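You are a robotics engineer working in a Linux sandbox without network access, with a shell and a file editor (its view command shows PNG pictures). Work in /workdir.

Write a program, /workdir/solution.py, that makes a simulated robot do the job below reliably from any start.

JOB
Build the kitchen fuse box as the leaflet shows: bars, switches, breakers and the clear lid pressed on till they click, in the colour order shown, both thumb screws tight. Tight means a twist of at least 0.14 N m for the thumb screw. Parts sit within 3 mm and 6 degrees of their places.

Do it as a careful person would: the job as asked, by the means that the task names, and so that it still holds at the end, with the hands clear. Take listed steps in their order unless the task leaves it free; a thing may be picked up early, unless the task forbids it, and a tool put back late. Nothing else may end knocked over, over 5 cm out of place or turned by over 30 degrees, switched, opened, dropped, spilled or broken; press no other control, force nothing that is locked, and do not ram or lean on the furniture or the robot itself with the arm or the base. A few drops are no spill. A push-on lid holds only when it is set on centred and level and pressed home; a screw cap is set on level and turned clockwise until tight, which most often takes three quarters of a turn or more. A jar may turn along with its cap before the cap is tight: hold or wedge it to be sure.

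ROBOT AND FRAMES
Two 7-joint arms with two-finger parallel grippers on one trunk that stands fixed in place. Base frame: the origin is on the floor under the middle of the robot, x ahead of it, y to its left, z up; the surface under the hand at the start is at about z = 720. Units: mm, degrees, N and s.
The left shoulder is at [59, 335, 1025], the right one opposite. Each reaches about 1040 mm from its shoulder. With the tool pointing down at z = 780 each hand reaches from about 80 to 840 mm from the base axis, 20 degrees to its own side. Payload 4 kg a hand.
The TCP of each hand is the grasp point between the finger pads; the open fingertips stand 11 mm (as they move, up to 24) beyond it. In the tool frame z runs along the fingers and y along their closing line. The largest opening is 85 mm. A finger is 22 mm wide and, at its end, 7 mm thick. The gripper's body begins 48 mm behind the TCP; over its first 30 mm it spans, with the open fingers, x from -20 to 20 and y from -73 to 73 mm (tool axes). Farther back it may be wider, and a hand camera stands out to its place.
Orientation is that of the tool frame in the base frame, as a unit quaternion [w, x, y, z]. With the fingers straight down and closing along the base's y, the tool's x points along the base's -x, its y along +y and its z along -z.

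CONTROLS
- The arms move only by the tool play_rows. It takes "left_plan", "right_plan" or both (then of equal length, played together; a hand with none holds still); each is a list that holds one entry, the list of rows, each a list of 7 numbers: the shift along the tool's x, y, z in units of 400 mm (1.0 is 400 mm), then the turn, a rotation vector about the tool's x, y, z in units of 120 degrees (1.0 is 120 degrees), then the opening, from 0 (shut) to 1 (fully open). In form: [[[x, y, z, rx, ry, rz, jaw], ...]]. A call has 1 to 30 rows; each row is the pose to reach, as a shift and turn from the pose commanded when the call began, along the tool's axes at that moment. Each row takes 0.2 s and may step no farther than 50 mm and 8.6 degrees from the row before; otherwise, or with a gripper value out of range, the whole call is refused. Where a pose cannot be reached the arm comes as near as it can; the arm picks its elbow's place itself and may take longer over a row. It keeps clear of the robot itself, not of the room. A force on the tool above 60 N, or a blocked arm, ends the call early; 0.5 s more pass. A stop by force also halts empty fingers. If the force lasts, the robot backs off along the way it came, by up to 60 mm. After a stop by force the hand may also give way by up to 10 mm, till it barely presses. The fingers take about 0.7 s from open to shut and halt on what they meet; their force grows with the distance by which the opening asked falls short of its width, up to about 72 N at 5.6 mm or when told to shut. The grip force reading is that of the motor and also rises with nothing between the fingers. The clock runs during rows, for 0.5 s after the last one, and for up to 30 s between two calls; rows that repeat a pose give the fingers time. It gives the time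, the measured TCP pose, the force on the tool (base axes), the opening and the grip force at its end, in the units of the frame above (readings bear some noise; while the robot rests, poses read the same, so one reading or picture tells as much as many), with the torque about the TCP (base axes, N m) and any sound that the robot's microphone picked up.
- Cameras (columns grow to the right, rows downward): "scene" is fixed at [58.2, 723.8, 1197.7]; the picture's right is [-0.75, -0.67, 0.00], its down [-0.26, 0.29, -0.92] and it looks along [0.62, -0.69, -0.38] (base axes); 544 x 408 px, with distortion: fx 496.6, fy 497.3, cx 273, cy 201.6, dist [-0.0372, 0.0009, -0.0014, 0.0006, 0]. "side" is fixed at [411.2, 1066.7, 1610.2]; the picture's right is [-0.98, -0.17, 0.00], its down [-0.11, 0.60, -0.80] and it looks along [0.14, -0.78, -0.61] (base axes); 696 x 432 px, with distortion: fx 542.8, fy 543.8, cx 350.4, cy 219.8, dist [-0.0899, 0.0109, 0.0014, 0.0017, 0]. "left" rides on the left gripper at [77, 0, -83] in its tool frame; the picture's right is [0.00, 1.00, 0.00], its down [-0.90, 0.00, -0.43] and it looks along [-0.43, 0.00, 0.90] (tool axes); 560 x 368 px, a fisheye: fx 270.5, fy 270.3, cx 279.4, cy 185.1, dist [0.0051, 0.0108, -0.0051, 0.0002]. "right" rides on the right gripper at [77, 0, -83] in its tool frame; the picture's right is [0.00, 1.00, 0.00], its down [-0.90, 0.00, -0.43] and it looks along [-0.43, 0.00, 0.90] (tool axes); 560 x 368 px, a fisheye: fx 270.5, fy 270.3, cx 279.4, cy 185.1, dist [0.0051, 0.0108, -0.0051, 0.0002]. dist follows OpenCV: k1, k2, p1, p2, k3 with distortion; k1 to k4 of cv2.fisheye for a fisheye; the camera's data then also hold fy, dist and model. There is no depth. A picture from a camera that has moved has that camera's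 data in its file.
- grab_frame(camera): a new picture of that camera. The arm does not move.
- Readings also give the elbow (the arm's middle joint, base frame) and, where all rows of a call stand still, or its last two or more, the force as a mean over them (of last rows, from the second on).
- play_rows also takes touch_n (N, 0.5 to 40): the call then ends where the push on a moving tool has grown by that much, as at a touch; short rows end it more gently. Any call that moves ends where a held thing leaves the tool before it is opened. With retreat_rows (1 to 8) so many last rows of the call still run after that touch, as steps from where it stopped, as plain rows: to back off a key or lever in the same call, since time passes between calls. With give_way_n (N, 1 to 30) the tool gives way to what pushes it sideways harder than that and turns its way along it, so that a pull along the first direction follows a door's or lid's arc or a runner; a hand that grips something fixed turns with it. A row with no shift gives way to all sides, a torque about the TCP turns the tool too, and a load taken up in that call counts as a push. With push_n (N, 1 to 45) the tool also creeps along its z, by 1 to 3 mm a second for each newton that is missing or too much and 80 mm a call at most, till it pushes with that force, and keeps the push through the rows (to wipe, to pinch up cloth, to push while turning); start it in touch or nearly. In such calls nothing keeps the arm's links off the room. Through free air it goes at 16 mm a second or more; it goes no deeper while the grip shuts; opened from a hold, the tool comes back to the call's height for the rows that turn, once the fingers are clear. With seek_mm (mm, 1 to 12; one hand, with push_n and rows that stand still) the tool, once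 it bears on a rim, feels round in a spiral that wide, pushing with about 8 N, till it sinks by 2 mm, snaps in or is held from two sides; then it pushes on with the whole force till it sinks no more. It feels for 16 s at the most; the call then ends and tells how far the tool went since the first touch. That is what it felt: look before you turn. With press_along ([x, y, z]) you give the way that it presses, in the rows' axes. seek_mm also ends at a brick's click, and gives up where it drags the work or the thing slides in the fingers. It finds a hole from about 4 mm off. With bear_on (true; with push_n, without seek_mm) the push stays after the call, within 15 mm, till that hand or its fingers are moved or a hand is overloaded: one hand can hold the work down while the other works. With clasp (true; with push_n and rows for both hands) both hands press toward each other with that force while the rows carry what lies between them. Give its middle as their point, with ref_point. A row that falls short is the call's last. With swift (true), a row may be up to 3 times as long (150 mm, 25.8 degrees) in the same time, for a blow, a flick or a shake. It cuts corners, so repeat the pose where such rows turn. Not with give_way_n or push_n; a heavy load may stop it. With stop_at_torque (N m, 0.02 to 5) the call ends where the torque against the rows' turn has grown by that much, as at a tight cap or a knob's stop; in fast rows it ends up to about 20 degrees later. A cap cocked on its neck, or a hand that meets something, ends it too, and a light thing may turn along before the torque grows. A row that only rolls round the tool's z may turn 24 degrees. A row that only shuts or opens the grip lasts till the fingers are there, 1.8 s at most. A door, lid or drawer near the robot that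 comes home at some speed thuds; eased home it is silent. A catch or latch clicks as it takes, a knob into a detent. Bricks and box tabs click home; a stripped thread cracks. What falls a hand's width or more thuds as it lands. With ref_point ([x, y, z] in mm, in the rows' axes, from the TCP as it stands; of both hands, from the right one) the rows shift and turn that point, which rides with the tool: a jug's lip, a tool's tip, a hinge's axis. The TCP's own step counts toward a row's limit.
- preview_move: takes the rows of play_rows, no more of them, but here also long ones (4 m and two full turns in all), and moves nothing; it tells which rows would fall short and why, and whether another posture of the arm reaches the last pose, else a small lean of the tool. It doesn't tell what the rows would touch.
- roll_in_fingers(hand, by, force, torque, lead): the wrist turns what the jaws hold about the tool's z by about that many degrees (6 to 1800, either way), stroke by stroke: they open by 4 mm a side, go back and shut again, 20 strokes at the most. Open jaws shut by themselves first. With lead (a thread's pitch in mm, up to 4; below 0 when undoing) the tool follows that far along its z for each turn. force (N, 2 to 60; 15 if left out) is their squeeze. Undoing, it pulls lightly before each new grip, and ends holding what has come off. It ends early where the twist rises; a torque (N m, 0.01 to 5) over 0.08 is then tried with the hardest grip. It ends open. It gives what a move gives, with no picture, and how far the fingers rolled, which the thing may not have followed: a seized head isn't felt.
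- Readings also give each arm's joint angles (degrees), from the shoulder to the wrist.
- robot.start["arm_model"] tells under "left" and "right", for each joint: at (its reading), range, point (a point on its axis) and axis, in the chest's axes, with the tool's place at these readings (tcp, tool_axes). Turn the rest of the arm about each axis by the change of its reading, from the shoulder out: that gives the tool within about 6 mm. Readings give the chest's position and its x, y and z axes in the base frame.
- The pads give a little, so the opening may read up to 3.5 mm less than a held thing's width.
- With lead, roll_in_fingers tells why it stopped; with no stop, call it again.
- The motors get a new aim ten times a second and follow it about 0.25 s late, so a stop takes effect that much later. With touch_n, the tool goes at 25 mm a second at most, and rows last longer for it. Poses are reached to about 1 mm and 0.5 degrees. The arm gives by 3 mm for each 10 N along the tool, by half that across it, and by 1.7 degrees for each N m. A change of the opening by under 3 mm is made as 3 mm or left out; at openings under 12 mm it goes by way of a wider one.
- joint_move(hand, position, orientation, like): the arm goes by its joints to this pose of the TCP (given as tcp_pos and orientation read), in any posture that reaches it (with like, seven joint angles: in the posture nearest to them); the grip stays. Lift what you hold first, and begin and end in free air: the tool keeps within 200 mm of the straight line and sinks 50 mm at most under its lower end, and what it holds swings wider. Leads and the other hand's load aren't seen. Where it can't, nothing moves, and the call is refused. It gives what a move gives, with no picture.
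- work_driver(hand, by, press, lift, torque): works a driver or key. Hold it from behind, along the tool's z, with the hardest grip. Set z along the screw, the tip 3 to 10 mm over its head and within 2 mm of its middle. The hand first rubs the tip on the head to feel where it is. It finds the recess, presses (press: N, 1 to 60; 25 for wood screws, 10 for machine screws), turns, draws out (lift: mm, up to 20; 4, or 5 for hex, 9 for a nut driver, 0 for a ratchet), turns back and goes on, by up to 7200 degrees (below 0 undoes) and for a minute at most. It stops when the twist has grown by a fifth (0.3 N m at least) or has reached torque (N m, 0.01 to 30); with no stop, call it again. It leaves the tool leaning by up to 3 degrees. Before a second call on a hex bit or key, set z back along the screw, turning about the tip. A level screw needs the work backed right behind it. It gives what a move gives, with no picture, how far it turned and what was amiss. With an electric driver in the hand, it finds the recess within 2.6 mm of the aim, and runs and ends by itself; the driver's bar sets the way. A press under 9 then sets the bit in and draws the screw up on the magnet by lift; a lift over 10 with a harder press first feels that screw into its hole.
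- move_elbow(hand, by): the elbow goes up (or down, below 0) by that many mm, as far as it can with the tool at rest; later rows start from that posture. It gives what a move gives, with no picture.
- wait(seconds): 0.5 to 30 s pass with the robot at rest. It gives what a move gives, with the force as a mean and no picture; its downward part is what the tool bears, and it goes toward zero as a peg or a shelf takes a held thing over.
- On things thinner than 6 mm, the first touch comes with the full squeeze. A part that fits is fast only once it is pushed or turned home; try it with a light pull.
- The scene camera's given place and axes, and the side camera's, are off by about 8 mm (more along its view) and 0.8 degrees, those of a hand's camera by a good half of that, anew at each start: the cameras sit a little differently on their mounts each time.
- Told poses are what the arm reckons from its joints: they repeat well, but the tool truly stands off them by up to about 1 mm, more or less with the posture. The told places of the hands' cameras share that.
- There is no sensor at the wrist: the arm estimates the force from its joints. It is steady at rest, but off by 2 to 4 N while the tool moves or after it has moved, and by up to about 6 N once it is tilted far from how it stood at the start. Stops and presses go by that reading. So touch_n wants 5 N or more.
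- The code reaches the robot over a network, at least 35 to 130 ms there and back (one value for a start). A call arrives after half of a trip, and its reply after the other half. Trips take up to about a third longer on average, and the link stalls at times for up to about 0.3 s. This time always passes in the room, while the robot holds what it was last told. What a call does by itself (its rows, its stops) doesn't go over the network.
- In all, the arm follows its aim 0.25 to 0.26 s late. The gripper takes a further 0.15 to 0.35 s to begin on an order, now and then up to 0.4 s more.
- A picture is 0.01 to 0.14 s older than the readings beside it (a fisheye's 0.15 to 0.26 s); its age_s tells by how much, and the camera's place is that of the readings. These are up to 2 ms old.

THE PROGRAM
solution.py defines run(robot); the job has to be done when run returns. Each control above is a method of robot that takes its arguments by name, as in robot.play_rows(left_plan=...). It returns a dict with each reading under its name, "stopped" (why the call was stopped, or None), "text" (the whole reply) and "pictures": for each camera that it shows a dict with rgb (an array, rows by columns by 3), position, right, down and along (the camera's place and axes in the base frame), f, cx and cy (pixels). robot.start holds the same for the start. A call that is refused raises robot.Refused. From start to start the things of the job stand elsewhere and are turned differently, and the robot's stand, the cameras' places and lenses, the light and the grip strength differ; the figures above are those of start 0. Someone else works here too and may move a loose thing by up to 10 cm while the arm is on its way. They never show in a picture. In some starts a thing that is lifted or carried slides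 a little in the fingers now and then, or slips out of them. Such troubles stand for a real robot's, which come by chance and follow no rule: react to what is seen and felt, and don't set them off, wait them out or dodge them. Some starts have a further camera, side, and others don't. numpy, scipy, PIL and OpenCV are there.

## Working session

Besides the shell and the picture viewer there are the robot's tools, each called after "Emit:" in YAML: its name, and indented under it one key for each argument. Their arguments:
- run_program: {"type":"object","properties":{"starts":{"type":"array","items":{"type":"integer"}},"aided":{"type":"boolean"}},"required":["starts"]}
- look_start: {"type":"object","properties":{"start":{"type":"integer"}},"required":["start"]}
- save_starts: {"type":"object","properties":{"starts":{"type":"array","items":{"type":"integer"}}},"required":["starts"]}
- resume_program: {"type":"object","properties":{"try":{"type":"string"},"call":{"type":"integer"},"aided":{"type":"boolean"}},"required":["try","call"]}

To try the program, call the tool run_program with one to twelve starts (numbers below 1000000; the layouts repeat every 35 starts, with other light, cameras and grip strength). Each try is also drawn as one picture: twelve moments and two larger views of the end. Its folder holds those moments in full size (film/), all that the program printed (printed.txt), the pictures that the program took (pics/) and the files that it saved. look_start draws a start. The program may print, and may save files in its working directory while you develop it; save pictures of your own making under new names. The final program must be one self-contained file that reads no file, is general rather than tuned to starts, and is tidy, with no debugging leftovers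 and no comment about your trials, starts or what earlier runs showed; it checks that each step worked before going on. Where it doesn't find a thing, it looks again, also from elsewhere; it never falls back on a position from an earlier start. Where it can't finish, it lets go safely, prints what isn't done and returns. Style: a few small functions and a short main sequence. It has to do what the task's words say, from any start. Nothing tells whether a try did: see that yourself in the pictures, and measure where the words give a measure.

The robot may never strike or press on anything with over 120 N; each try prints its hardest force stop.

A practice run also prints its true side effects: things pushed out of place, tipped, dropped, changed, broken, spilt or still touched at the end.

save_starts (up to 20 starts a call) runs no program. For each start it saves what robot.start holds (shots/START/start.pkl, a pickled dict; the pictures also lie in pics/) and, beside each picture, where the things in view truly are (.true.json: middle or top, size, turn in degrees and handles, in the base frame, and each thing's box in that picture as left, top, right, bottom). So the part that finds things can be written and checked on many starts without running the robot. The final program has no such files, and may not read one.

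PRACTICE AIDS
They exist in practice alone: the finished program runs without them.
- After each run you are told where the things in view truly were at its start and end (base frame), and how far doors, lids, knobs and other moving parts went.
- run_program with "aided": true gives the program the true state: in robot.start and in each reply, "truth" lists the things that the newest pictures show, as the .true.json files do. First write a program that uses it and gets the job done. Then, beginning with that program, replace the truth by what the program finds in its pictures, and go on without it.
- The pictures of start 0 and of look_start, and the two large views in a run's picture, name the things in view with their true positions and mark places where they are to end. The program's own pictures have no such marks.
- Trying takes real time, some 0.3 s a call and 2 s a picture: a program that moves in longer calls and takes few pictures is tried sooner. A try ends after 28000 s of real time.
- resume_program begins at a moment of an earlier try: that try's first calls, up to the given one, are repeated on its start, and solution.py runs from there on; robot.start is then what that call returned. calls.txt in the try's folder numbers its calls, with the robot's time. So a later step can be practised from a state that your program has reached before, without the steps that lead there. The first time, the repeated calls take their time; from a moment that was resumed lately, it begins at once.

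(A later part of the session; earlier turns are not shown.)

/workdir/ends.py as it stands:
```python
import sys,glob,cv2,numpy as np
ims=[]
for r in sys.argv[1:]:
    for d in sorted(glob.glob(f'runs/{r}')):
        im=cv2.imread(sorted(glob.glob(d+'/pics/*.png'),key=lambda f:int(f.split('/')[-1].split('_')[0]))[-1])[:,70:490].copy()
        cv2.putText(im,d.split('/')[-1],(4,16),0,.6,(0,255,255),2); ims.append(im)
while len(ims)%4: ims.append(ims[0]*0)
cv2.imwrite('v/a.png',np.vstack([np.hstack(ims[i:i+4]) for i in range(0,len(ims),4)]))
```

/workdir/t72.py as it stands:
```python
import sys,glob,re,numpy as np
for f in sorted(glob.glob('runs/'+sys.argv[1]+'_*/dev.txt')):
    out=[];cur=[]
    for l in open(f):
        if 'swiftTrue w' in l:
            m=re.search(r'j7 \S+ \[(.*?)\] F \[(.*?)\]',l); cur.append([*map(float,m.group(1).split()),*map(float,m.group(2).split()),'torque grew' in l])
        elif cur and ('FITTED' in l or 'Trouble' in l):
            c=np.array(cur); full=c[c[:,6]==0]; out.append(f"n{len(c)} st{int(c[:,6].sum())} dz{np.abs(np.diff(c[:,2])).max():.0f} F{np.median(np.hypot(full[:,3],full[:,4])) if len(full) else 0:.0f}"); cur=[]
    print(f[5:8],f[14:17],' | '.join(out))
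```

Emit:
run_program:
  starts: [204,205,206,207,208,209,210,211,212,213,214,215]

```text
start 204: the program ran to its end; ended at 1883 s after 1025 calls; force stops 0; side effects: none; picture: runs/036_start204/film.png
truly, at the start (base frame, mm): cable grommet middle [487.0, 102.0, 725.0], turned 116.0 degrees; cable grommet middle [569.0, 149.0, 746.0], turned -111.0 degrees; cable grommet middle [494.0, -19.0, 725.0], turned 112.0 degrees; busbar middle [592.0, 30.0, 743.0], turned -90.0 degrees; fuse box cover middle [707.0, 293.0, 749.0], turned -90.0 degrees; blue neutral bar middle [557.0, -215.0, 746.0], turned -90.0 degrees; green earth bar middle [518.0, -294.0, 738.0], turned 16.0 degrees; main switch middle [755.0, -175.0, 770.0], turned -90.0 degrees; earth leakage switch middle [559.0, -405.0, 750.0], turned -106.0 degrees; purple breaker middle [755.0, -365.0, 770.0], turned -90.0 degrees; blue breaker middle [653.0, -165.0, 770.0], turned -90.0 degrees; black breaker middle [755.0, -275.0, 770.0], turned -90.0 degrees; black breaker middle [653.0, -235.0, 770.0], turned -90.0 degrees; orange breaker middle [653.0, -365.0, 770.0], turned -90.0 degrees; green breaker middle [755.0, -230.0, 770.0], turned -90.0 degrees; blank module middle [755.0, -320.0, 765.0], turned -90.0 degrees
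truly, at the end (base frame, mm): cable grommet middle [791.0, 65.0, 757.0], turned -90.0 degrees; cable grommet middle [791.0, 10.0, 757.0], turned -90.0 degrees; cable grommet middle [791.0, -45.0, 757.0], turned -90.0 degrees; busbar middle [664.0, 38.0, 746.0], turned -90.0 degrees; fuse box cover middle [707.0, 9.0, 789.0], turned -90.0 degrees; blue neutral bar middle [763.0, 52.0, 749.0], turned -90.0 degrees; green earth bar middle [763.0, -32.0, 749.0], turned 90.0 degrees; main switch middle [707.0, -73.0, 776.0], turned -90.0 degrees; earth leakage switch middle [707.0, -36.0, 776.0], turned -90.0 degrees; purple breaker middle [707.0, -8.0, 776.0], turned -90.0 degrees; blue breaker middle [707.0, 10.0, 776.0], turned -90.0 degrees; black breaker middle [707.0, 47.0, 776.0], turned -90.0 degrees; black breaker middle [707.0, 28.0, 776.0], turned -90.0 degrees; orange breaker middle [707.0, 65.0, 776.0], turned -90.0 degrees; green breaker middle [707.0, 84.0, 776.0], turned -90.0 degrees; blank module middle [707.0, 102.0, 771.0], turned -90.0 degrees
The fuse box is built.
calls 1025 pics 124 t 1883.2 real 3431 cpu 260

start 205: the program ran to its end; ended at 1765 s after 958 calls; force stops 0; side effects: none; picture: runs/036_start205/film.png
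truly, at the start (base frame, mm): cable grommet middle [540.0, 110.0, 746.0], turned -90.0 degrees; cable grommet middle [594.0, 149.0, 746.0], turned -50.0 degrees; cable grommet middle [540.0, -18.0, 746.0], turned -90.0 degrees; busbar middle [592.0, 30.0, 743.0], turned -90.0 degrees; fuse box cover middle [707.0, 293.0, 749.0], turned -90.0 degrees; blue neutral bar middle [550.0, -240.0, 739.0], turned 101.0 degrees; green earth bar middle [665.0, -398.0, 739.0], turned 174.0 degrees; main switch middle [755.0, -175.0, 770.0], turned -90.0 degrees; earth leakage switch middle [653.0, -300.0, 770.0], turned -90.0 degrees; purple breaker middle [755.0, -365.0, 770.0], turned -90.0 degrees; blue breaker middle [653.0, -165.0, 770.0], turned -90.0 degrees; black breaker middle [755.0, -275.0, 770.0], turned -90.0 degrees; black breaker middle [653.0, -235.0, 770.0], turned -90.0 degrees; orange breaker middle [653.0, -365.0, 770.0], turned -90.0 degrees; green breaker middle [755.0, -230.0, 770.0], turned -90.0 degrees; blank module middle [755.0, -320.0, 765.0], turned -90.0 degrees
truly, at the end (base frame, mm): cable grommet middle [790.0, 11.0, 757.0], turned -90.0 degrees; cable grommet middle [790.0, 66.0, 757.0], turned -90.0 degrees; cable grommet middle [790.0, -45.0, 757.0], turned -90.0 degrees; busbar middle [663.0, 38.0, 746.0], turned -90.0 degrees; fuse box cover middle [707.0, 10.0, 789.0], turned -90.0 degrees; blue neutral bar middle [763.0, 52.0, 749.0], turned 90.0 degrees; green earth bar middle [763.0, -32.0, 749.0], turned 90.0 degrees; main switch middle [707.0, -72.0, 776.0], turned -90.0 degrees; earth leakage switch middle [707.0, -36.0, 776.0], turned -90.0 degrees; purple breaker middle [707.0, -8.0, 776.0], turned -90.0 degrees; blue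 breaker middle [707.0, 10.0, 776.0], turned -90.0 degrees; black breaker middle [707.0, 47.0, 776.0], turned -90.0 degrees; black breaker middle [707.0, 29.0, 776.0], turned -90.0 degrees; orange breaker middle [707.0, 66.0, 776.0], turned -90.0 degrees; green breaker middle [707.0, 84.0, 776.0], turned -90.0 degrees; blank module middle [707.0, 102.0, 771.0], turned -90.0 degrees
The fuse box is built.
calls 958 pics 114 t 1765.2 real 3220 cpu 255

start 206: the program ran to its end; ended at 2137 s after 1108 calls; force stops 0; side effects: none; picture: runs/036_start206/film.png
truly, at the start (base frame, mm): cable grommet middle [574.0, 39.0, 746.0], turned 76.0 degrees; cable grommet middle [540.0, -54.0, 746.0], turned -90.0 degrees; cable grommet middle [540.0, -118.0, 746.0], turned -90.0 degrees; busbar middle [592.0, -70.0, 743.0], turned -90.0 degrees; fuse box cover middle [733.0, 200.0, 749.0], turned 180.0 degrees; blue neutral bar middle [557.0, -315.0, 746.0], turned -90.0 degrees; green earth bar middle [566.0, -446.0, 739.0], turned -79.0 degrees; main switch middle [755.0, -275.0, 770.0], turned -90.0 degrees; earth leakage switch middle [653.0, -387.0, 750.0], turned 75.0 degrees; purple breaker middle [755.0, -465.0, 770.0], turned -90.0 degrees; blue breaker middle [653.0, -265.0, 770.0], turned -90.0 degrees; black breaker middle [755.0, -375.0, 770.0], turned -90.0 degrees; black breaker middle [653.0, -335.0, 770.0], turned -90.0 degrees; orange breaker middle [653.0, -465.0, 770.0], turned -90.0 degrees; green breaker middle [755.0, -330.0, 770.0], turned -90.0 degrees; blank module middle [755.0, -420.0, 765.0], turned -90.0 degrees
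truly, at the end (base frame, mm): cable grommet middle [791.0, -89.0, 757.0], turned 90.0 degrees; cable grommet middle [791.0, -145.0, 757.0], turned -90.0 degrees; cable grommet middle [791.0, -35.0, 757.0], turned -90.0 degrees; busbar middle [665.0, -62.0, 746.0], turned -90.0 degrees; fuse box cover middle [708.0, -90.0, 789.0], turned -90.0 degrees; blue neutral bar middle [764.0, -48.0, 749.0], turned -90.0 degrees; green earth bar middle [764.0, -132.0, 749.0], turned 90.0 degrees; main switch middle [708.0, -172.0, 776.0], turned -90.0 degrees; earth leakage switch middle [708.0, -136.0, 776.0], turned -90.0 degrees; purple breaker middle [708.0, -108.0, 776.0], turned -90.0 degrees; blue breaker middle [708.0, -90.0, 776.0], turned -90.0 degrees; black breaker middle [708.0, -53.0, 776.0], turned -90.0 degrees; black breaker middle [708.0, -71.0, 776.0], turned -90.0 degrees; orange breaker middle [708.0, -34.0, 776.0], turned -90.0 degrees; green breaker middle [708.0, -16.0, 776.0], turned -90.0 degrees; blank module middle [708.0, 2.0, 771.0], turned 90.0 degrees
Trouble: the blue breaker has slipped out of the fingers
Trouble: the blue breaker has slipped out of the fingers
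Trouble: the black breaker has slipped out of the fingers
Trouble: the black breaker has slipped out of the fingers
The fuse box is built.
calls 1108 pics 138 t 2137.1 real 3687 cpu 327

start 207: the program ran to its end; ended at 1952 s after 1068 calls; force stops 0; side effects: none; picture: runs/036_start207/film.png
truly, at the start (base frame, mm): cable grommet middle [540.0, 110.0, 746.0], turned -90.0 degrees; cable grommet middle [540.0, 46.0, 746.0], turned -90.0 degrees; cable grommet middle [546.0, 160.0, 746.0], turned 49.0 degrees; busbar middle [592.0, 30.0, 743.0], turned -90.0 degrees; fuse box cover middle [707.0, 293.0, 749.0], turned -90.0 degrees; blue neutral bar middle [525.0, -140.0, 739.0], turned -85.0 degrees; green earth bar middle [531.0, -287.0, 739.0], turned -137.0 degrees; main switch middle [755.0, -175.0, 770.0], turned -90.0 degrees; earth leakage switch middle [653.0, -300.0, 770.0], turned -90.0 degrees; purple breaker middle [755.0, -365.0, 770.0], turned -90.0 degrees; blue breaker middle [653.0, -165.0, 770.0], turned -90.0 degrees; black breaker middle [755.0, -275.0, 770.0], turned -90.0 degrees; black breaker middle [653.0, -235.0, 770.0], turned -90.0 degrees; orange breaker middle [653.0, -365.0, 770.0], turned -90.0 degrees; green breaker middle [755.0, -230.0, 770.0], turned -90.0 degrees; blank module middle [820.0, -323.0, 738.0], turned 0.0 degrees
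truly, at the end (base frame, mm): cable grommet middle [791.0, 11.0, 757.0], turned -90.0 degrees; cable grommet middle [791.0, 65.0, 757.0], turned -90.0 degrees; cable grommet middle [790.0, -45.0, 757.0], turned -90.0 degrees; busbar middle [664.0, 39.0, 746.0], turned -90.0 degrees; fuse box cover middle [707.0, 10.0, 789.0], turned -90.0 degrees; blue neutral bar middle [763.0, 52.0, 749.0], turned 90.0 degrees; green earth bar middle [763.0, -32.0, 749.0], turned 90.0 degrees; main switch middle [707.0, -72.0, 776.0], turned -90.0 degrees; earth leakage switch middle [707.0, -36.0, 776.0], turned -89.0 degrees; purple breaker middle [707.0, -8.0, 776.0], turned -90.0 degrees; blue breaker middle [707.0, 10.0, 776.0], turned -90.0 degrees; black breaker middle [707.0, 47.0, 776.0], turned -90.0 degrees; black breaker middle [707.0, 29.0, 776.0], turned -90.0 degrees; orange breaker middle [707.0, 66.0, 776.0], turned -90.0 degrees; green breaker middle [707.0, 84.0, 776.0], turned -90.0 degrees; blank module middle [707.0, 102.0, 771.0], turned 90.0 degrees
Trouble: the thumb screw is not where it was
Trouble: it found no way there; nothing moved
The fuse box is built.
calls 1066 pics 132 t 1952.4 real 3386 cpu 265

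start 208: the program ran to its end; ended at 2341 s after 1248 calls; force stops 0; side effects: none; picture: runs/036_start208/film.png
truly, at the start (base frame, mm): cable grommet middle [545.0, 143.0, 746.0], turned -24.0 degrees; cable grommet middle [540.0, 46.0, 746.0], turned -90.0 degrees; cable grommet middle [540.0, -18.0, 746.0], turned -90.0 degrees; busbar middle [592.0, 30.0, 743.0], turned -90.0 degrees; fuse box cover middle [707.0, 293.0, 749.0], turned -90.0 degrees; blue neutral bar middle [509.0, -152.0, 732.0], turned 92.0 degrees; green earth bar middle [510.0, -369.0, 732.0], turned -90.0 degrees; main switch middle [755.0, -175.0, 770.0], turned -90.0 degrees; earth leakage switch middle [558.0, -280.0, 750.0], turned -81.0 degrees; purple breaker middle [755.0, -365.0, 770.0], turned -90.0 degrees; blue breaker middle [653.0, -165.0, 770.0], turned -90.0 degrees; black breaker middle [755.0, -275.0, 770.0], turned -90.0 degrees; black breaker middle [653.0, -235.0, 770.0], turned -90.0 degrees; orange breaker middle [653.0, -365.0, 770.0], turned -90.0 degrees; green breaker middle [755.0, -230.0, 770.0], turned -90.0 degrees; blank module middle [835.0, -343.0, 736.0], turned 0.0 degrees
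truly, at the end (base frame, mm): cable grommet middle [791.0, 10.0, 757.0], turned -90.0 degrees; cable grommet middle [791.0, 65.0, 757.0], turned -90.0 degrees; cable grommet middle [790.0, -45.0, 757.0], turned -90.0 degrees; busbar middle [664.0, 38.0, 746.0], turned -90.0 degrees; fuse box cover middle [707.0, 10.0, 789.0], turned -90.0 degrees; blue neutral bar middle [763.0, 52.0, 749.0], turned 90.0 degrees; green earth bar middle [763.0, -32.0, 749.0], turned 90.0 degrees; main switch middle [707.0, -73.0, 776.0], turned -90.0 degrees; earth leakage switch middle [707.0, -36.0, 776.0], turned -90.0 degrees; purple breaker middle [707.0, -8.0, 776.0], turned -90.0 degrees; blue breaker middle [707.0, 10.0, 776.0], turned -90.0 degrees; black breaker middle [707.0, 47.0, 776.0], turned -90.0 degrees; black breaker middle [707.0, 29.0, 776.0], turned -90.0 degrees; orange breaker middle [707.0, 65.0, 776.0], turned -90.0 degrees; green breaker middle [708.0, 84.0, 776.0], turned -90.0 degrees; blank module middle [708.0, 102.0, 771.0], turned 90.0 degrees
The fuse box is built.
calls 1248 pics 154 t 2340.8 real 4061 cpu 351

start 209: the program ran to its end; ended at 1755 s after 977 calls; force stops 0; side effects: none; picture: runs/036_start209/film.png
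truly, at the start (base frame, mm): cable grommet middle [524.0, 154.0, 746.0], turned -168.0 degrees; cable grommet middle [584.0, 134.0, 746.0], turned -15.0 degrees; cable grommet middle [540.0, -18.0, 746.0], turned -90.0 degrees; busbar middle [592.0, 30.0, 743.0], turned -90.0 degrees; fuse box cover middle [707.0, 293.0, 749.0], turned -90.0 degrees; blue neutral bar middle [553.0, -242.0, 739.0], turned 119.0 degrees; green earth bar middle [677.0, -418.0, 731.0], turned -178.0 degrees; main switch middle [755.0, -175.0, 770.0], turned -90.0 degrees; earth leakage switch middle [653.0, -300.0, 770.0], turned -90.0 degrees; purple breaker middle [755.0, -365.0, 770.0], turned -90.0 degrees; blue breaker middle [653.0, -165.0, 770.0], turned -90.0 degrees; black breaker middle [755.0, -275.0, 770.0], turned -90.0 degrees; black breaker middle [653.0, -235.0, 770.0], turned -90.0 degrees; orange breaker middle [653.0, -365.0, 770.0], turned -90.0 degrees; green breaker middle [755.0, -230.0, 770.0], turned -90.0 degrees; blank module middle [526.0, -340.0, 741.0], turned -179.0 degrees
truly, at the end (base frame, mm): cable grommet middle [790.0, 11.0, 757.0], turned 90.0 degrees; cable grommet middle [790.0, 66.0, 757.0], turned -90.0 degrees; cable grommet middle [791.0, -44.0, 757.0], turned -89.0 degrees; busbar middle [664.0, 38.0, 746.0], turned -90.0 degrees; fuse box cover middle [706.0, 10.0, 789.0], turned -90.0 degrees; blue neutral bar middle [763.0, 53.0, 749.0], turned 90.0 degrees; green earth bar middle [763.0, -31.0, 749.0], turned 90.0 degrees; main switch middle [707.0, -72.0, 776.0], turned -90.0 degrees; earth leakage switch middle [707.0, -35.0, 776.0], turned -90.0 degrees; purple breaker middle [707.0, -8.0, 776.0], turned -90.0 degrees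; blue breaker middle [707.0, 11.0, 776.0], turned -90.0 degrees; black breaker middle [707.0, 29.0, 776.0], turned -90.0 degrees; black breaker middle [707.0, 47.0, 776.0], turned -90.0 degrees; orange breaker middle [707.0, 66.0, 776.0], turned -90.0 degrees; green breaker middle [707.0, 84.0, 776.0], turned -90.0 degrees; blank module middle [707.0, 103.0, 771.0], turned 90.0 degrees
Trouble: the cover has slipped out of the fingers
The fuse box is built.
calls 977 pics 122 t 1754.8 real 3148 cpu 214

start 210: the program ran to its end; ended at 1867 s after 1056 calls; force stops 0; side effects: none; picture: runs/036_start210/film.png
truly, at the start (base frame, mm): cable grommet middle [535.0, 81.0, 746.0], turned 8.0 degrees; cable grommet middle [570.0, 158.0, 746.0], turned -134.0 degrees; cable grommet middle [540.0, -18.0, 746.0], turned -90.0 degrees; busbar middle [592.0, 30.0, 743.0], turned -90.0 degrees; fuse box cover middle [707.0, 293.0, 749.0], turned -90.0 degrees; blue neutral bar middle [516.0, -193.0, 737.0], turned 44.0 degrees; green earth bar middle [827.0, -308.0, 727.0], turned 100.0 degrees; main switch middle [755.0, -175.0, 770.0], turned -90.0 degrees; earth leakage switch middle [653.0, -300.0, 770.0], turned -90.0 degrees; purple breaker middle [755.0, -365.0, 770.0], turned -90.0 degrees; blue breaker middle [653.0, -165.0, 770.0], turned -90.0 degrees; black breaker middle [755.0, -275.0, 770.0], turned -90.0 degrees; black breaker middle [653.0, -235.0, 770.0], turned -90.0 degrees; orange breaker middle [653.0, -365.0, 770.0], turned -90.0 degrees; green breaker middle [755.0, -230.0, 770.0], turned -90.0 degrees; blank module middle [755.0, -320.0, 765.0], turned -90.0 degrees
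truly, at the end (base frame, mm): cable grommet middle [790.0, 11.0, 757.0], turned -90.0 degrees; cable grommet middle [791.0, 65.0, 757.0], turned -90.0 degrees; cable grommet middle [791.0, -44.0, 757.0], turned -90.0 degrees; busbar middle [664.0, 39.0, 746.0], turned -90.0 degrees; fuse box cover middle [707.0, 11.0, 789.0], turned -90.0 degrees; blue neutral bar middle [763.0, 53.0, 749.0], turned 90.0 degrees; green earth bar middle [763.0, -31.0, 749.0], turned 90.0 degrees; main switch middle [707.0, -72.0, 776.0], turned -90.0 degrees; earth leakage switch middle [707.0, -35.0, 776.0], turned -90.0 degrees; purple breaker middle [707.0, -8.0, 776.0], turned -90.0 degrees; blue breaker middle [707.0, 11.0, 776.0], turned -90.0 degrees; black breaker middle [707.0, 47.0, 776.0], turned -90.0 degrees; black breaker middle [707.0, 29.0, 776.0], turned -90.0 degrees; orange breaker middle [707.0, 66.0, 776.0], turned -90.0 degrees; green breaker middle [707.0, 84.0, 776.0], turned -90.0 degrees; blank module middle [707.0, 103.0, 771.0], turned -90.0 degrees
Trouble: the green bar has slipped out of the fingers
Trouble: the thumb screw has slipped out of the fingers
Trouble: the thumb screw has slipped out of the fingers
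The fuse box is built.
calls 1056 pics 129 t 1866.7 real 3405 cpu 299

start 211: the program ran to its end; ended at 1718 s after 970 calls; force stops 0; side effects: none; picture: runs/036_start211/film.png
truly, at the start (base frame, mm): cable grommet middle [524.0, 231.0, 746.0], turned -123.0 degrees; cable grommet middle [540.0, 146.0, 746.0], turned -90.0 degrees; cable grommet middle [540.0, 82.0, 746.0], turned -90.0 degrees; busbar middle [592.0, 130.0, 743.0], turned -90.0 degrees; fuse box cover middle [707.0, 393.0, 749.0], turned -90.0 degrees; blue neutral bar middle [503.0, -131.0, 734.0], turned 86.0 degrees; green earth bar middle [519.0, -199.0, 738.0], turned -170.0 degrees; main switch middle [755.0, -75.0, 770.0], turned -90.0 degrees; earth leakage switch middle [653.0, -200.0, 770.0], turned -90.0 degrees; purple breaker middle [755.0, -265.0, 770.0], turned -90.0 degrees; blue breaker middle [653.0, -65.0, 770.0], turned -90.0 degrees; black breaker middle [755.0, -175.0, 770.0], turned -90.0 degrees; black breaker middle [653.0, -135.0, 770.0], turned -90.0 degrees; orange breaker middle [653.0, -265.0, 770.0], turned -90.0 degrees; green breaker middle [755.0, -130.0, 770.0], turned -90.0 degrees; blank module middle [755.0, -220.0, 765.0], turned -90.0 degrees
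truly, at the end (base frame, mm): cable grommet middle [791.0, 55.0, 757.0], turned -90.0 degrees; cable grommet middle [791.0, 110.0, 757.0], turned -90.0 degrees; cable grommet middle [792.0, 165.0, 757.0], turned -91.0 degrees; busbar middle [665.0, 138.0, 746.0], turned -90.0 degrees; fuse box cover middle [707.0, 111.0, 789.0], turned -90.0 degrees; blue neutral bar middle [764.0, 152.0, 749.0], turned 90.0 degrees; green earth bar middle [764.0, 68.0, 749.0], turned 90.0 degrees; main switch middle [708.0, 27.0, 776.0], turned -90.0 degrees; earth leakage switch middle [708.0, 64.0, 776.0], turned -90.0 degrees; purple breaker middle [708.0, 92.0, 776.0], turned -90.0 degrees; blue breaker middle [708.0, 110.0, 776.0], turned -90.0 degrees; black breaker middle [708.0, 147.0, 776.0], turned -90.0 degrees; black breaker middle [708.0, 128.0, 776.0], turned -90.0 degrees; orange breaker middle [708.0, 165.0, 776.0], turned -90.0 degrees; green breaker middle [708.0, 184.0, 776.0], turned -90.0 degrees; blank module middle [708.0, 202.0, 771.0], turned 90.0 degrees
The fuse box is built.
calls 970 pics 110 t 1718.5 real 3079 cpu 240

start 212: the program ran to its end; ended at 1862 s after 1022 calls; force stops 0; side effects: none; picture: runs/036_start212/film.png
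truly, at the start (base frame, mm): cable grommet middle [505.0, 118.0, 725.0], turned -79.0 degrees; cable grommet middle [540.0, -4.0, 746.0], turned -90.0 degrees; cable grommet middle [540.0, -68.0, 746.0], turned -90.0 degrees; busbar middle [592.0, -20.0, 743.0], turned -90.0 degrees; fuse box cover middle [707.0, 243.0, 749.0], turned -90.0 degrees; blue neutral bar middle [575.0, -251.0, 739.0], turned -169.0 degrees; green earth bar middle [554.0, -340.0, 739.0], turned 93.0 degrees; main switch middle [755.0, -225.0, 770.0], turned -90.0 degrees; earth leakage switch middle [653.0, -350.0, 770.0], turned -90.0 degrees; purple breaker middle [755.0, -415.0, 770.0], turned -90.0 degrees; blue breaker middle [653.0, -215.0, 770.0], turned -90.0 degrees; black breaker middle [755.0, -325.0, 770.0], turned -90.0 degrees; black breaker middle [653.0, -285.0, 770.0], turned -90.0 degrees; orange breaker middle [653.0, -415.0, 770.0], turned -90.0 degrees; green breaker middle [755.0, -280.0, 770.0], turned -90.0 degrees; blank module middle [536.0, -450.0, 741.0], turned -103.0 degrees
truly, at the end (base frame, mm): cable grommet middle [791.0, 15.0, 757.0], turned 90.0 degrees; cable grommet middle [791.0, -40.0, 757.0], turned -90.0 degrees; cable grommet middle [791.0, -95.0, 757.0], turned -91.0 degrees; busbar middle [665.0, -11.0, 746.0], turned -90.0 degrees; fuse box cover middle [707.0, -40.0, 789.0], turned -90.0 degrees; blue neutral bar middle [764.0, 2.0, 749.0], turned 90.0 degrees; green earth bar middle [763.0, -82.0, 749.0], turned 90.0 degrees; main switch middle [707.0, -123.0, 776.0], turned -90.0 degrees; earth leakage switch middle [707.0, -86.0, 776.0], turned -90.0 degrees; purple breaker middle [708.0, -58.0, 776.0], turned -90.0 degrees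; blue breaker middle [708.0, -40.0, 776.0], turned -90.0 degrees; black breaker middle [708.0, -3.0, 776.0], turned -90.0 degrees; black breaker middle [708.0, -21.0, 776.0], turned -90.0 degrees; orange breaker middle [708.0, 15.0, 776.0], turned -90.0 degrees; green breaker middle [708.0, 34.0, 776.0], turned -90.0 degrees; blank module middle [708.0, 52.0, 771.0], turned 90.0 degrees
The fuse box is built.
calls 1022 pics 120 t 1861.6 real 3228 cpu 210

start 213: the program ran to its end; ended at 2694 s after 1362 calls; force stops 0; side effects: none; picture: runs/036_start213/film.png
truly, at the start (base frame, mm): cable grommet middle [493.0, 65.0, 725.0], turned 45.0 degrees; cable grommet middle [540.0, -4.0, 746.0], turned -90.0 degrees; cable grommet middle [540.0, -68.0, 746.0], turned -90.0 degrees; busbar middle [592.0, -20.0, 743.0], turned -90.0 degrees; fuse box cover middle [707.0, 243.0, 749.0], turned -90.0 degrees; blue neutral bar middle [541.0, -257.0, 739.0], turned 27.0 degrees; green earth bar middle [539.0, -345.0, 739.0], turned -2.0 degrees; main switch middle [755.0, -225.0, 770.0], turned -90.0 degrees; earth leakage switch middle [642.0, -361.0, 750.0], turned -74.0 degrees; purple breaker middle [755.0, -415.0, 770.0], turned -90.0 degrees; blue breaker middle [653.0, -215.0, 770.0], turned -90.0 degrees; black breaker middle [755.0, -325.0, 770.0], turned -90.0 degrees; black breaker middle [653.0, -285.0, 770.0], turned -90.0 degrees; orange breaker middle [653.0, -415.0, 770.0], turned -90.0 degrees; green breaker middle [755.0, -280.0, 770.0], turned -90.0 degrees; blank module middle [506.0, -423.0, 737.0], turned -180.0 degrees
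truly, at the end (base frame, mm): cable grommet middle [795.0, -94.0, 757.0], turned -90.0 degrees; cable grommet middle [794.0, 16.0, 757.0], turned -90.0 degrees; cable grommet middle [794.0, -39.0, 757.0], turned -90.0 degrees; busbar middle [669.0, -12.0, 746.0], turned -90.0 degrees; fuse box cover middle [711.0, -40.0, 789.0], turned -90.0 degrees; blue neutral bar middle [767.0, 3.0, 749.0], turned 90.0 degrees; green earth bar middle [767.0, -81.0, 749.0], turned -90.0 degrees; main switch middle [712.0, -122.0, 776.0], turned -90.0 degrees; earth leakage switch middle [711.0, -85.0, 776.0], turned -89.0 degrees; purple breaker middle [711.0, -58.0, 776.0], turned -90.0 degrees; blue breaker middle [711.0, -39.0, 776.0], turned -89.0 degrees; black breaker middle [711.0, -3.0, 776.0], turned -90.0 degrees; black breaker middle [711.0, -21.0, 776.0], turned -89.0 degrees; orange breaker middle [711.0, 16.0, 776.0], turned -89.0 degrees; green breaker middle [711.0, 34.0, 776.0], turned -90.0 degrees; blank module middle [711.0, 53.0, 771.0], turned 90.0 degrees
Trouble: the orange breaker was not grasped as planned
Trouble: the orange breaker is not where it was
Trouble: the thumb screw was not grasped as planned
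Trouble: the thumb screw has slipped out of the fingers
The fuse box is built.
calls 1362 pics 178 t 2693.9 real 4514 cpu 467

start 214: the program ran to its end; ended at 2540 s after 1297 calls; force stops 0; side effects: none; picture: runs/036_start214/film.png
truly, at the start (base frame, mm): cable grommet middle [556.0, 142.0, 746.0], turned -33.0 degrees; cable grommet middle [540.0, 46.0, 746.0], turned -90.0 degrees; cable grommet middle [540.0, -18.0, 746.0], turned -90.0 degrees; busbar middle [592.0, 30.0, 743.0], turned -90.0 degrees; fuse box cover middle [707.0, 293.0, 749.0], turned -90.0 degrees; blue neutral bar middle [525.0, -169.0, 739.0], turned -118.0 degrees; green earth bar middle [532.0, -318.0, 739.0], turned -102.0 degrees; main switch middle [755.0, -175.0, 770.0], turned -90.0 degrees; earth leakage switch middle [523.0, -398.0, 750.0], turned -109.0 degrees; purple breaker middle [755.0, -365.0, 770.0], turned -90.0 degrees; blue breaker middle [653.0, -165.0, 770.0], turned -90.0 degrees; black breaker middle [755.0, -275.0, 770.0], turned -90.0 degrees; black breaker middle [653.0, -235.0, 770.0], turned -90.0 degrees; orange breaker middle [653.0, -365.0, 770.0], turned -90.0 degrees; green breaker middle [755.0, -230.0, 770.0], turned -90.0 degrees; blank module middle [755.0, -320.0, 765.0], turned -90.0 degrees
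truly, at the end (base frame, mm): cable grommet middle [790.0, 65.0, 757.0], turned -90.0 degrees; cable grommet middle [791.0, 10.0, 757.0], turned -90.0 degrees; cable grommet middle [790.0, -44.0, 757.0], turned -90.0 degrees; busbar middle [664.0, 38.0, 746.0], turned -90.0 degrees; fuse box cover middle [707.0, 10.0, 789.0], turned -90.0 degrees; blue neutral bar middle [763.0, 52.0, 749.0], turned 90.0 degrees; green earth bar middle [763.0, -32.0, 749.0], turned 90.0 degrees; main switch middle [707.0, -73.0, 776.0], turned -90.0 degrees; earth leakage switch middle [707.0, -36.0, 776.0], turned -90.0 degrees; purple breaker middle [707.0, -8.0, 776.0], turned -91.0 degrees; blue breaker middle [707.0, 10.0, 776.0], turned -90.0 degrees; black breaker middle [707.0, 47.0, 776.0], turned -90.0 degrees; black breaker middle [707.0, 29.0, 776.0], turned -90.0 degrees; orange breaker middle [707.0, 65.0, 776.0], turned -90.0 degrees; green breaker middle [707.0, 84.0, 776.0], turned -90.0 degrees; blank module middle [707.0, 102.0, 771.0], turned -90.0 degrees
Trouble: the black breaker has slipped out of the fingers
Trouble: the black breaker has slipped out of the fingers
Trouble: the green breaker is not where it was
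Trouble: the blank module has moved
The fuse box is built.
calls 1297 pics 164 t 2540.0 real 4355 cpu 397

start 215: the program ran to its end; ended at 1724 s after 936 calls; force stops 0; side effects: none; picture: runs/036_start215/film.png
truly, at the start (base frame, mm): cable grommet middle [525.0, -9.0, 746.0], turned 103.0 degrees; cable grommet middle [540.0, -54.0, 746.0], turned -90.0 degrees; cable grommet middle [580.0, 39.0, 746.0], turned -166.0 degrees; busbar middle [592.0, -70.0, 743.0], turned -90.0 degrees; fuse box cover middle [707.0, 193.0, 749.0], turned -90.0 degrees; blue neutral bar middle [557.0, -315.0, 746.0], turned -90.0 degrees; green earth bar middle [530.0, -503.0, 739.0], turned 111.0 degrees; main switch middle [755.0, -275.0, 770.0], turned -90.0 degrees; earth leakage switch middle [653.0, -400.0, 770.0], turned -90.0 degrees; purple breaker middle [755.0, -465.0, 770.0], turned -90.0 degrees; blue breaker middle [653.0, -265.0, 770.0], turned -90.0 degrees; black breaker middle [755.0, -375.0, 770.0], turned -90.0 degrees; black breaker middle [653.0, -335.0, 770.0], turned -90.0 degrees; orange breaker middle [653.0, -465.0, 770.0], turned -90.0 degrees; green breaker middle [755.0, -330.0, 770.0], turned -90.0 degrees; blank module middle [755.0, -420.0, 765.0], turned -90.0 degrees
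truly, at the end (base frame, mm): cable grommet middle [791.0, -146.0, 757.0], turned 90.0 degrees; cable grommet middle [791.0, -91.0, 757.0], turned 90.0 degrees; cable grommet middle [792.0, -36.0, 757.0], turned -90.0 degrees; busbar middle [665.0, -62.0, 746.0], turned -90.0 degrees; fuse box cover middle [707.0, -91.0, 789.0], turned -90.0 degrees; blue neutral bar middle [764.0, -49.0, 749.0], turned -90.0 degrees; green earth bar middle [763.0, -133.0, 749.0], turned 89.0 degrees; main switch middle [707.0, -173.0, 776.0], turned -90.0 degrees; earth leakage switch middle [707.0, -136.0, 776.0], turned -90.0 degrees; purple breaker middle [707.0, -109.0, 776.0], turned -90.0 degrees; blue breaker middle [707.0, -90.0, 776.0], turned -91.0 degrees; black breaker middle [708.0, -53.0, 776.0], turned -90.0 degrees; black breaker middle [708.0, -72.0, 776.0], turned -90.0 degrees; orange breaker middle [708.0, -35.0, 776.0], turned -90.0 degrees; green breaker middle [708.0, -17.0, 776.0], turned -91.0 degrees; blank module middle [708.0, 2.0, 771.0], turned 90.0 degrees
Trouble: the clear lid is not where it was
The fuse box is built.
calls 936 pics 111 t 1723.9 real 3132 cpu 185
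```

```bash
cd /workdir && OMP_NUM_THREADS=1 timeout 300 python3 ends.py '036_*' | tail -3; OMP_NUM_THREADS=1 timeout 200 python3 t72.py 036 | tail -26; python3 t75.py "clear lid" | tail -14
```

```text
036 204 n27 st6 dz1 F3 | n25 st5 dz2 F2
036 205 n26 st5 dz1 F3 | n26 st6 dz3 F2
036 206 n25 st5 dz2 F3 | n26 st6 dz2 F2
036 207 n25 st5 dz2 F5 | n25 st5 dz1 F3
036 208 n25 st5 dz2 F4 | n25 st6 dz2 F3
036 209 n25 st5 dz2 F3 | n26 st6 dz2 F2
036 210 n25 st5 dz2 F3 | n25 st5 dz2 F2
036 211 n26 st5 dz2 F3 | n25 st6 dz2 F3
036 212 n25 st5 dz2 F2 | n29 st9 dz2 F3
036 213 n25 st5 dz2 F4 | n29 st7 dz1 F3
036 214 n27 st5 dz2 F2 | n27 st7 dz2 F3
036 215 n27 st7 dz2 F3 | n27 st6 dz1 F3
034_start196 lean 15>15 0.0 4.0 [828.5] None  OK
034_start197 lean 15>15 0.0 2.7 [837.1, 836.5, 836.9, 836.8, 825.4] None  OK
034_start198 lean 15>15 0.0 2.2 [] None  OK
034_start199 lean 15>15 0.0 1.9 [840.5, 841.0, 827.7] None  OK
034_start200 lean 15>15 0.0 4.1 [831.5, 831.0, 827.4] None  OK
034_start201 lean 15>15 0.0 1.8 [839.0, 838.4, 839.3, 838.5, 838.9, 826.0] None  OK
034_start203 lean 15>15 0.0 3.7 [834.5, 834.1, 832.3, 832.2, 828.2] None  OK
036_start204 lean 15>15 0.0 4.0 [834.5] None  OK
036_start205 lean 15>15 0.0 3.5 [827.3] None  OK
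036_start206 lean 15>15 0.0 2.5 [836.4] None  OK
036_start207 lean 15>15 0.0 1.7 [] None  OK
036_start208 lean 15>15 0.0 2.2 [826.1] None  OK
036_start210 lean 15>15 0.0 2.0 [825.7] None  OK
036_start214 lean 15>15 0.0 1.6 [850.3, 850.5, 850.7, 828.4] None  OK
```

View /workdir/v/a.png

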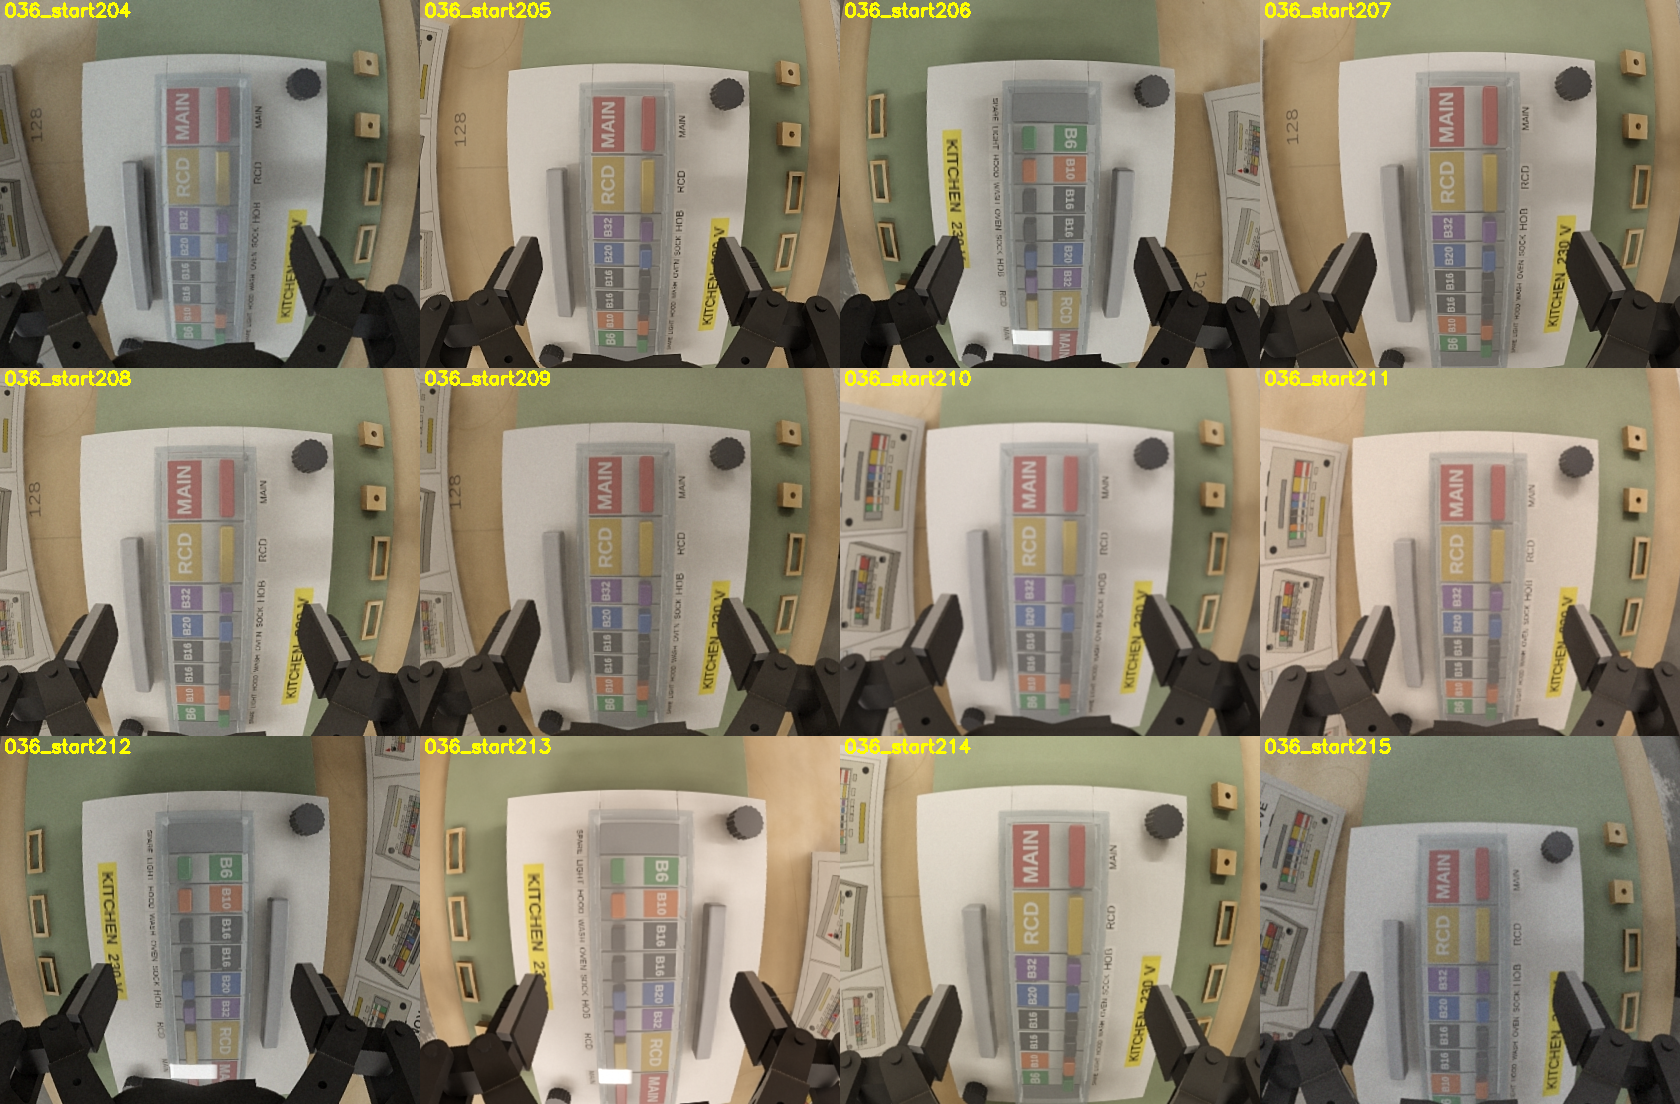

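```bash
cd /workdir && for s in 213 214 207; do echo == $s; grep -n "Trouble" runs/036_start$s/dev.txt | cut -c1-120; done; echo; awk '/HOP orange/{f=1} f' runs/036_start213/dev.txt | cut -c1-175 | head -40
```

```text
== 213
228:[677 t1243 r2108] Trouble: the orange breaker was not grasped as planned
239:[734 t1386 r2332] Trouble: the orange breaker is not where it was
325:[1009 t1979 r3235] Trouble: the thumb screw was not grasped as planned
355:[1111 t2166 r3518] Trouble: the thumb screw has slipped out of the fingers
== 214
193:[546 t954 r1782] Trouble: the black breaker has slipped out of the fingers
203:[590 t1092 r1989] Trouble: the black breaker has slipped out of the fingers
237:[686 t1269 r2272] Trouble: the green breaker is not where it was
261:[760 t1430 r2510] Trouble: the blank module has moved
== 207
254:[724 t1296 r2310] Trouble: the thumb screw is not where it was
269:[791 t1423 r2493] Trouble: it found no way there; nothing moved

[645 t1168 r2018] HOP orange breaker [ 500.8 -425.6  733.9] up[ 0.1  1.  -0.2] yaw179 right w49 lean 13>0 cost 13.5 to [ 600.  -316.   740.9] up [0. 1. 0.]
[649 t1196 r2043]    . joint  [ 523.5 -454.1  874.3] F [ 0.2  0.4 -2.3] M [-0.13, -0.15, 0.19] 
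[651 t1197 r2045]   sight orange breaker [ 0.6  0.1 -0.4  0.  -0.1  0. ] [0.48, 0.48] 
[659 t1210 r2065]    . joint  [ 614.3 -351.3  883.6] F [ 0.1 -0.3 -1.8] M [0.05, -0.04, 0.07] 
[661 t1211 r2069]   load [ 0.1 -0.4 -0.   0.2  0.1 -0.6] 0.42 w49.1 g[ 0. -0.  1.] 
[665 t1217 r2078] HOP orange breaker [ 599.4 -316.   740.9] up[0. 1. 0.] yaw47 left w45 lean 45>45 cost 7.9 to [707.   15.6 776.1] up [0. 0. 1.]
[672 t1234 r2097]   sight orange breaker [ 0.   1.  -2.2 -0.1  0.1 -0.4] [0.27, 0.27] 
[677 t1243 r2108] Trouble: the orange breaker was not grasped as planned
[677 t1243 r2108] search orange breaker [ 599.4 -314.9  738.7] up[0. 1. 0.] yaw35
[699 t1300 r2187]    . joint  [ 568.3 -315.4  980.7] F [ 0.  -0.5 -3.4] M [0.18, -0.38, 0.32] 
[704 t1308 r2198]    . joint  [ 545.7 -373.9  968.4] F [-0.5  1.4 -2.6] M [-0.22, -0.16, 0.1] 
[706 t1310 r2212]   found [ 611.9 -229.2  740.9] up[-0. -1.  0.] yaw-163 0.00 
[706 t1310 r2222] HOP orange breaker [ 611.9 -229.2  740.9] up[-0. -1.  0.] yaw-163 left w45 lean 45>45 cost 15.1 to [ 600.  -316.   770.2] up [0. 0. 1.]
[712 t1344 r2260]   sight orange breaker [ 0.9  1.6 -2.2 -0.1  0.1 -0.2] [0.27, 0.27] 
[720 t1362 r2295]    . joint  [ 599.8 -299.7  931.1] F [-1.2 -2.   1.3] M [0.14, -0.48, -0.22] 
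[722 t1364 r2300]   load [-0.3 -0.   1.4 -0.   0.2  0.1] 0.22 w44.8 g[-0.7  0.   0.7] 
[726 t1369 r2311] HOP orange breaker [ 600.5 -316.3  770.2] up[-0. -0.  1.] yaw-90 right w45 lean 15>15 cost 4.9 to [707.   15.6 776.1] up [0. 0. 1.]
[732 t1384 r2329]    . joint  [ 601.7 -322.1  887.9] F [-2.  -0.7 -1.6] M [0.02, -0.26, 0.21] 
[734 t1386 r2332] Trouble: the orange breaker is not where it was
[734 t1386 r2332] search orange breaker [ 600.5 -316.3  770.2] up[-0. -0.  1.] yaw-90
[741 t1399 r2348]    . joint  [ 621.1 -316.   872.8] F [-0.2  1.6 -2.4] M [-0.23, 0.02, 0.15] 
[751 t1436 r2422]    . joint  [ 543.7 -260.5  976.9] F [-1.2  0.1 -3.4] M [-0.02, -0.23, 0.18] 
[762 t1490 r2536]    . joint  [ 420.3 -445.5 1055.2] F [ 0.2 -0.7 -2.6] M [0.15, -0.08, 0.23] 
[766 t1496 r2540]    . joint  [519.2 487.8 936. ] F [-1.3  0.8  1.5] M [-0.16, -0.24, -0.33] 
[771 t1503 r2547]    . joint  [699.5 488.  975.6] F [-0.3  0.9  0.9] M [-0.25, -0.27, -0.41] 
[779 t1514 r2559]    . joint  [519.  308.2 935.6] F [-1.   0.5  1.4] M [0.03, -0.04, -0.25] 
[787 t1524 r2570]    . joint  [699.5 127.4 975.7] F [-0.9  0.4  1. ] M [-0.09, -0.27, -0.17] 
[794 t1536 r2580]    . joint  [ 520.  -488.4  934.5] F [-0.3  0.5 -3.4] M [-0.09, -0.23, 0.23] 
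[799 t1543 r2587]    . joint  [ 700.  -488.7  974.5] F [-0.6 -0.6 -3.3] M [0.1, -0.45, 0.32] 
[807 t1554 r2600]    . joint  [ 519.9 -308.7  934.6] F [-2.  -1.  -4.2] M [0.13, -0.43, 0.26] 
[815 t1564 r2612]    . joint  [ 700.7 -128.2  974.9] F [-1.6 -0.3 -2. ] M [-0.01, -0.36, 0.37] 
[817 t1566 r2639] stock True [('leaflet', array([ 964.6, -146.5,  851.3])), ('clutter', array([707.1, -40.2, 732. ])), ('cloth', array([ 603. , -594. ,  782.5]))] 
      orange breaker [ 652.9 -415.5  770.2] up[0. 0. 1.] yaw90 0.00
      green breaker [ 754.7 -280.6  770.2] up[ 0. -0.  1.] yaw90 0.00
      blank module [ 600.9 -317.1  765.5] up[ 0. -0.  1.] yaw91 0.00
      cover [707.6 243.3 748.5] up[ 0. -0.  1.] yaw90 0.00
      thumb screw [ 551.9 -159.4  741.9] up[ 1. -0. -0.] yaw-104 0.00
      thumb screw [ 835.7 -111.2  729.9] up[ 1.  0. -0.] yaw51 0.00
      clear lid [567.7 243.3 746. ] up[ 0. -0.  1.] yaw90 0.00
[817 t1566 r2639]   found [ 652.9 -415.5  770.2] up[0. 0. 1.] yaw90 0.00 
```

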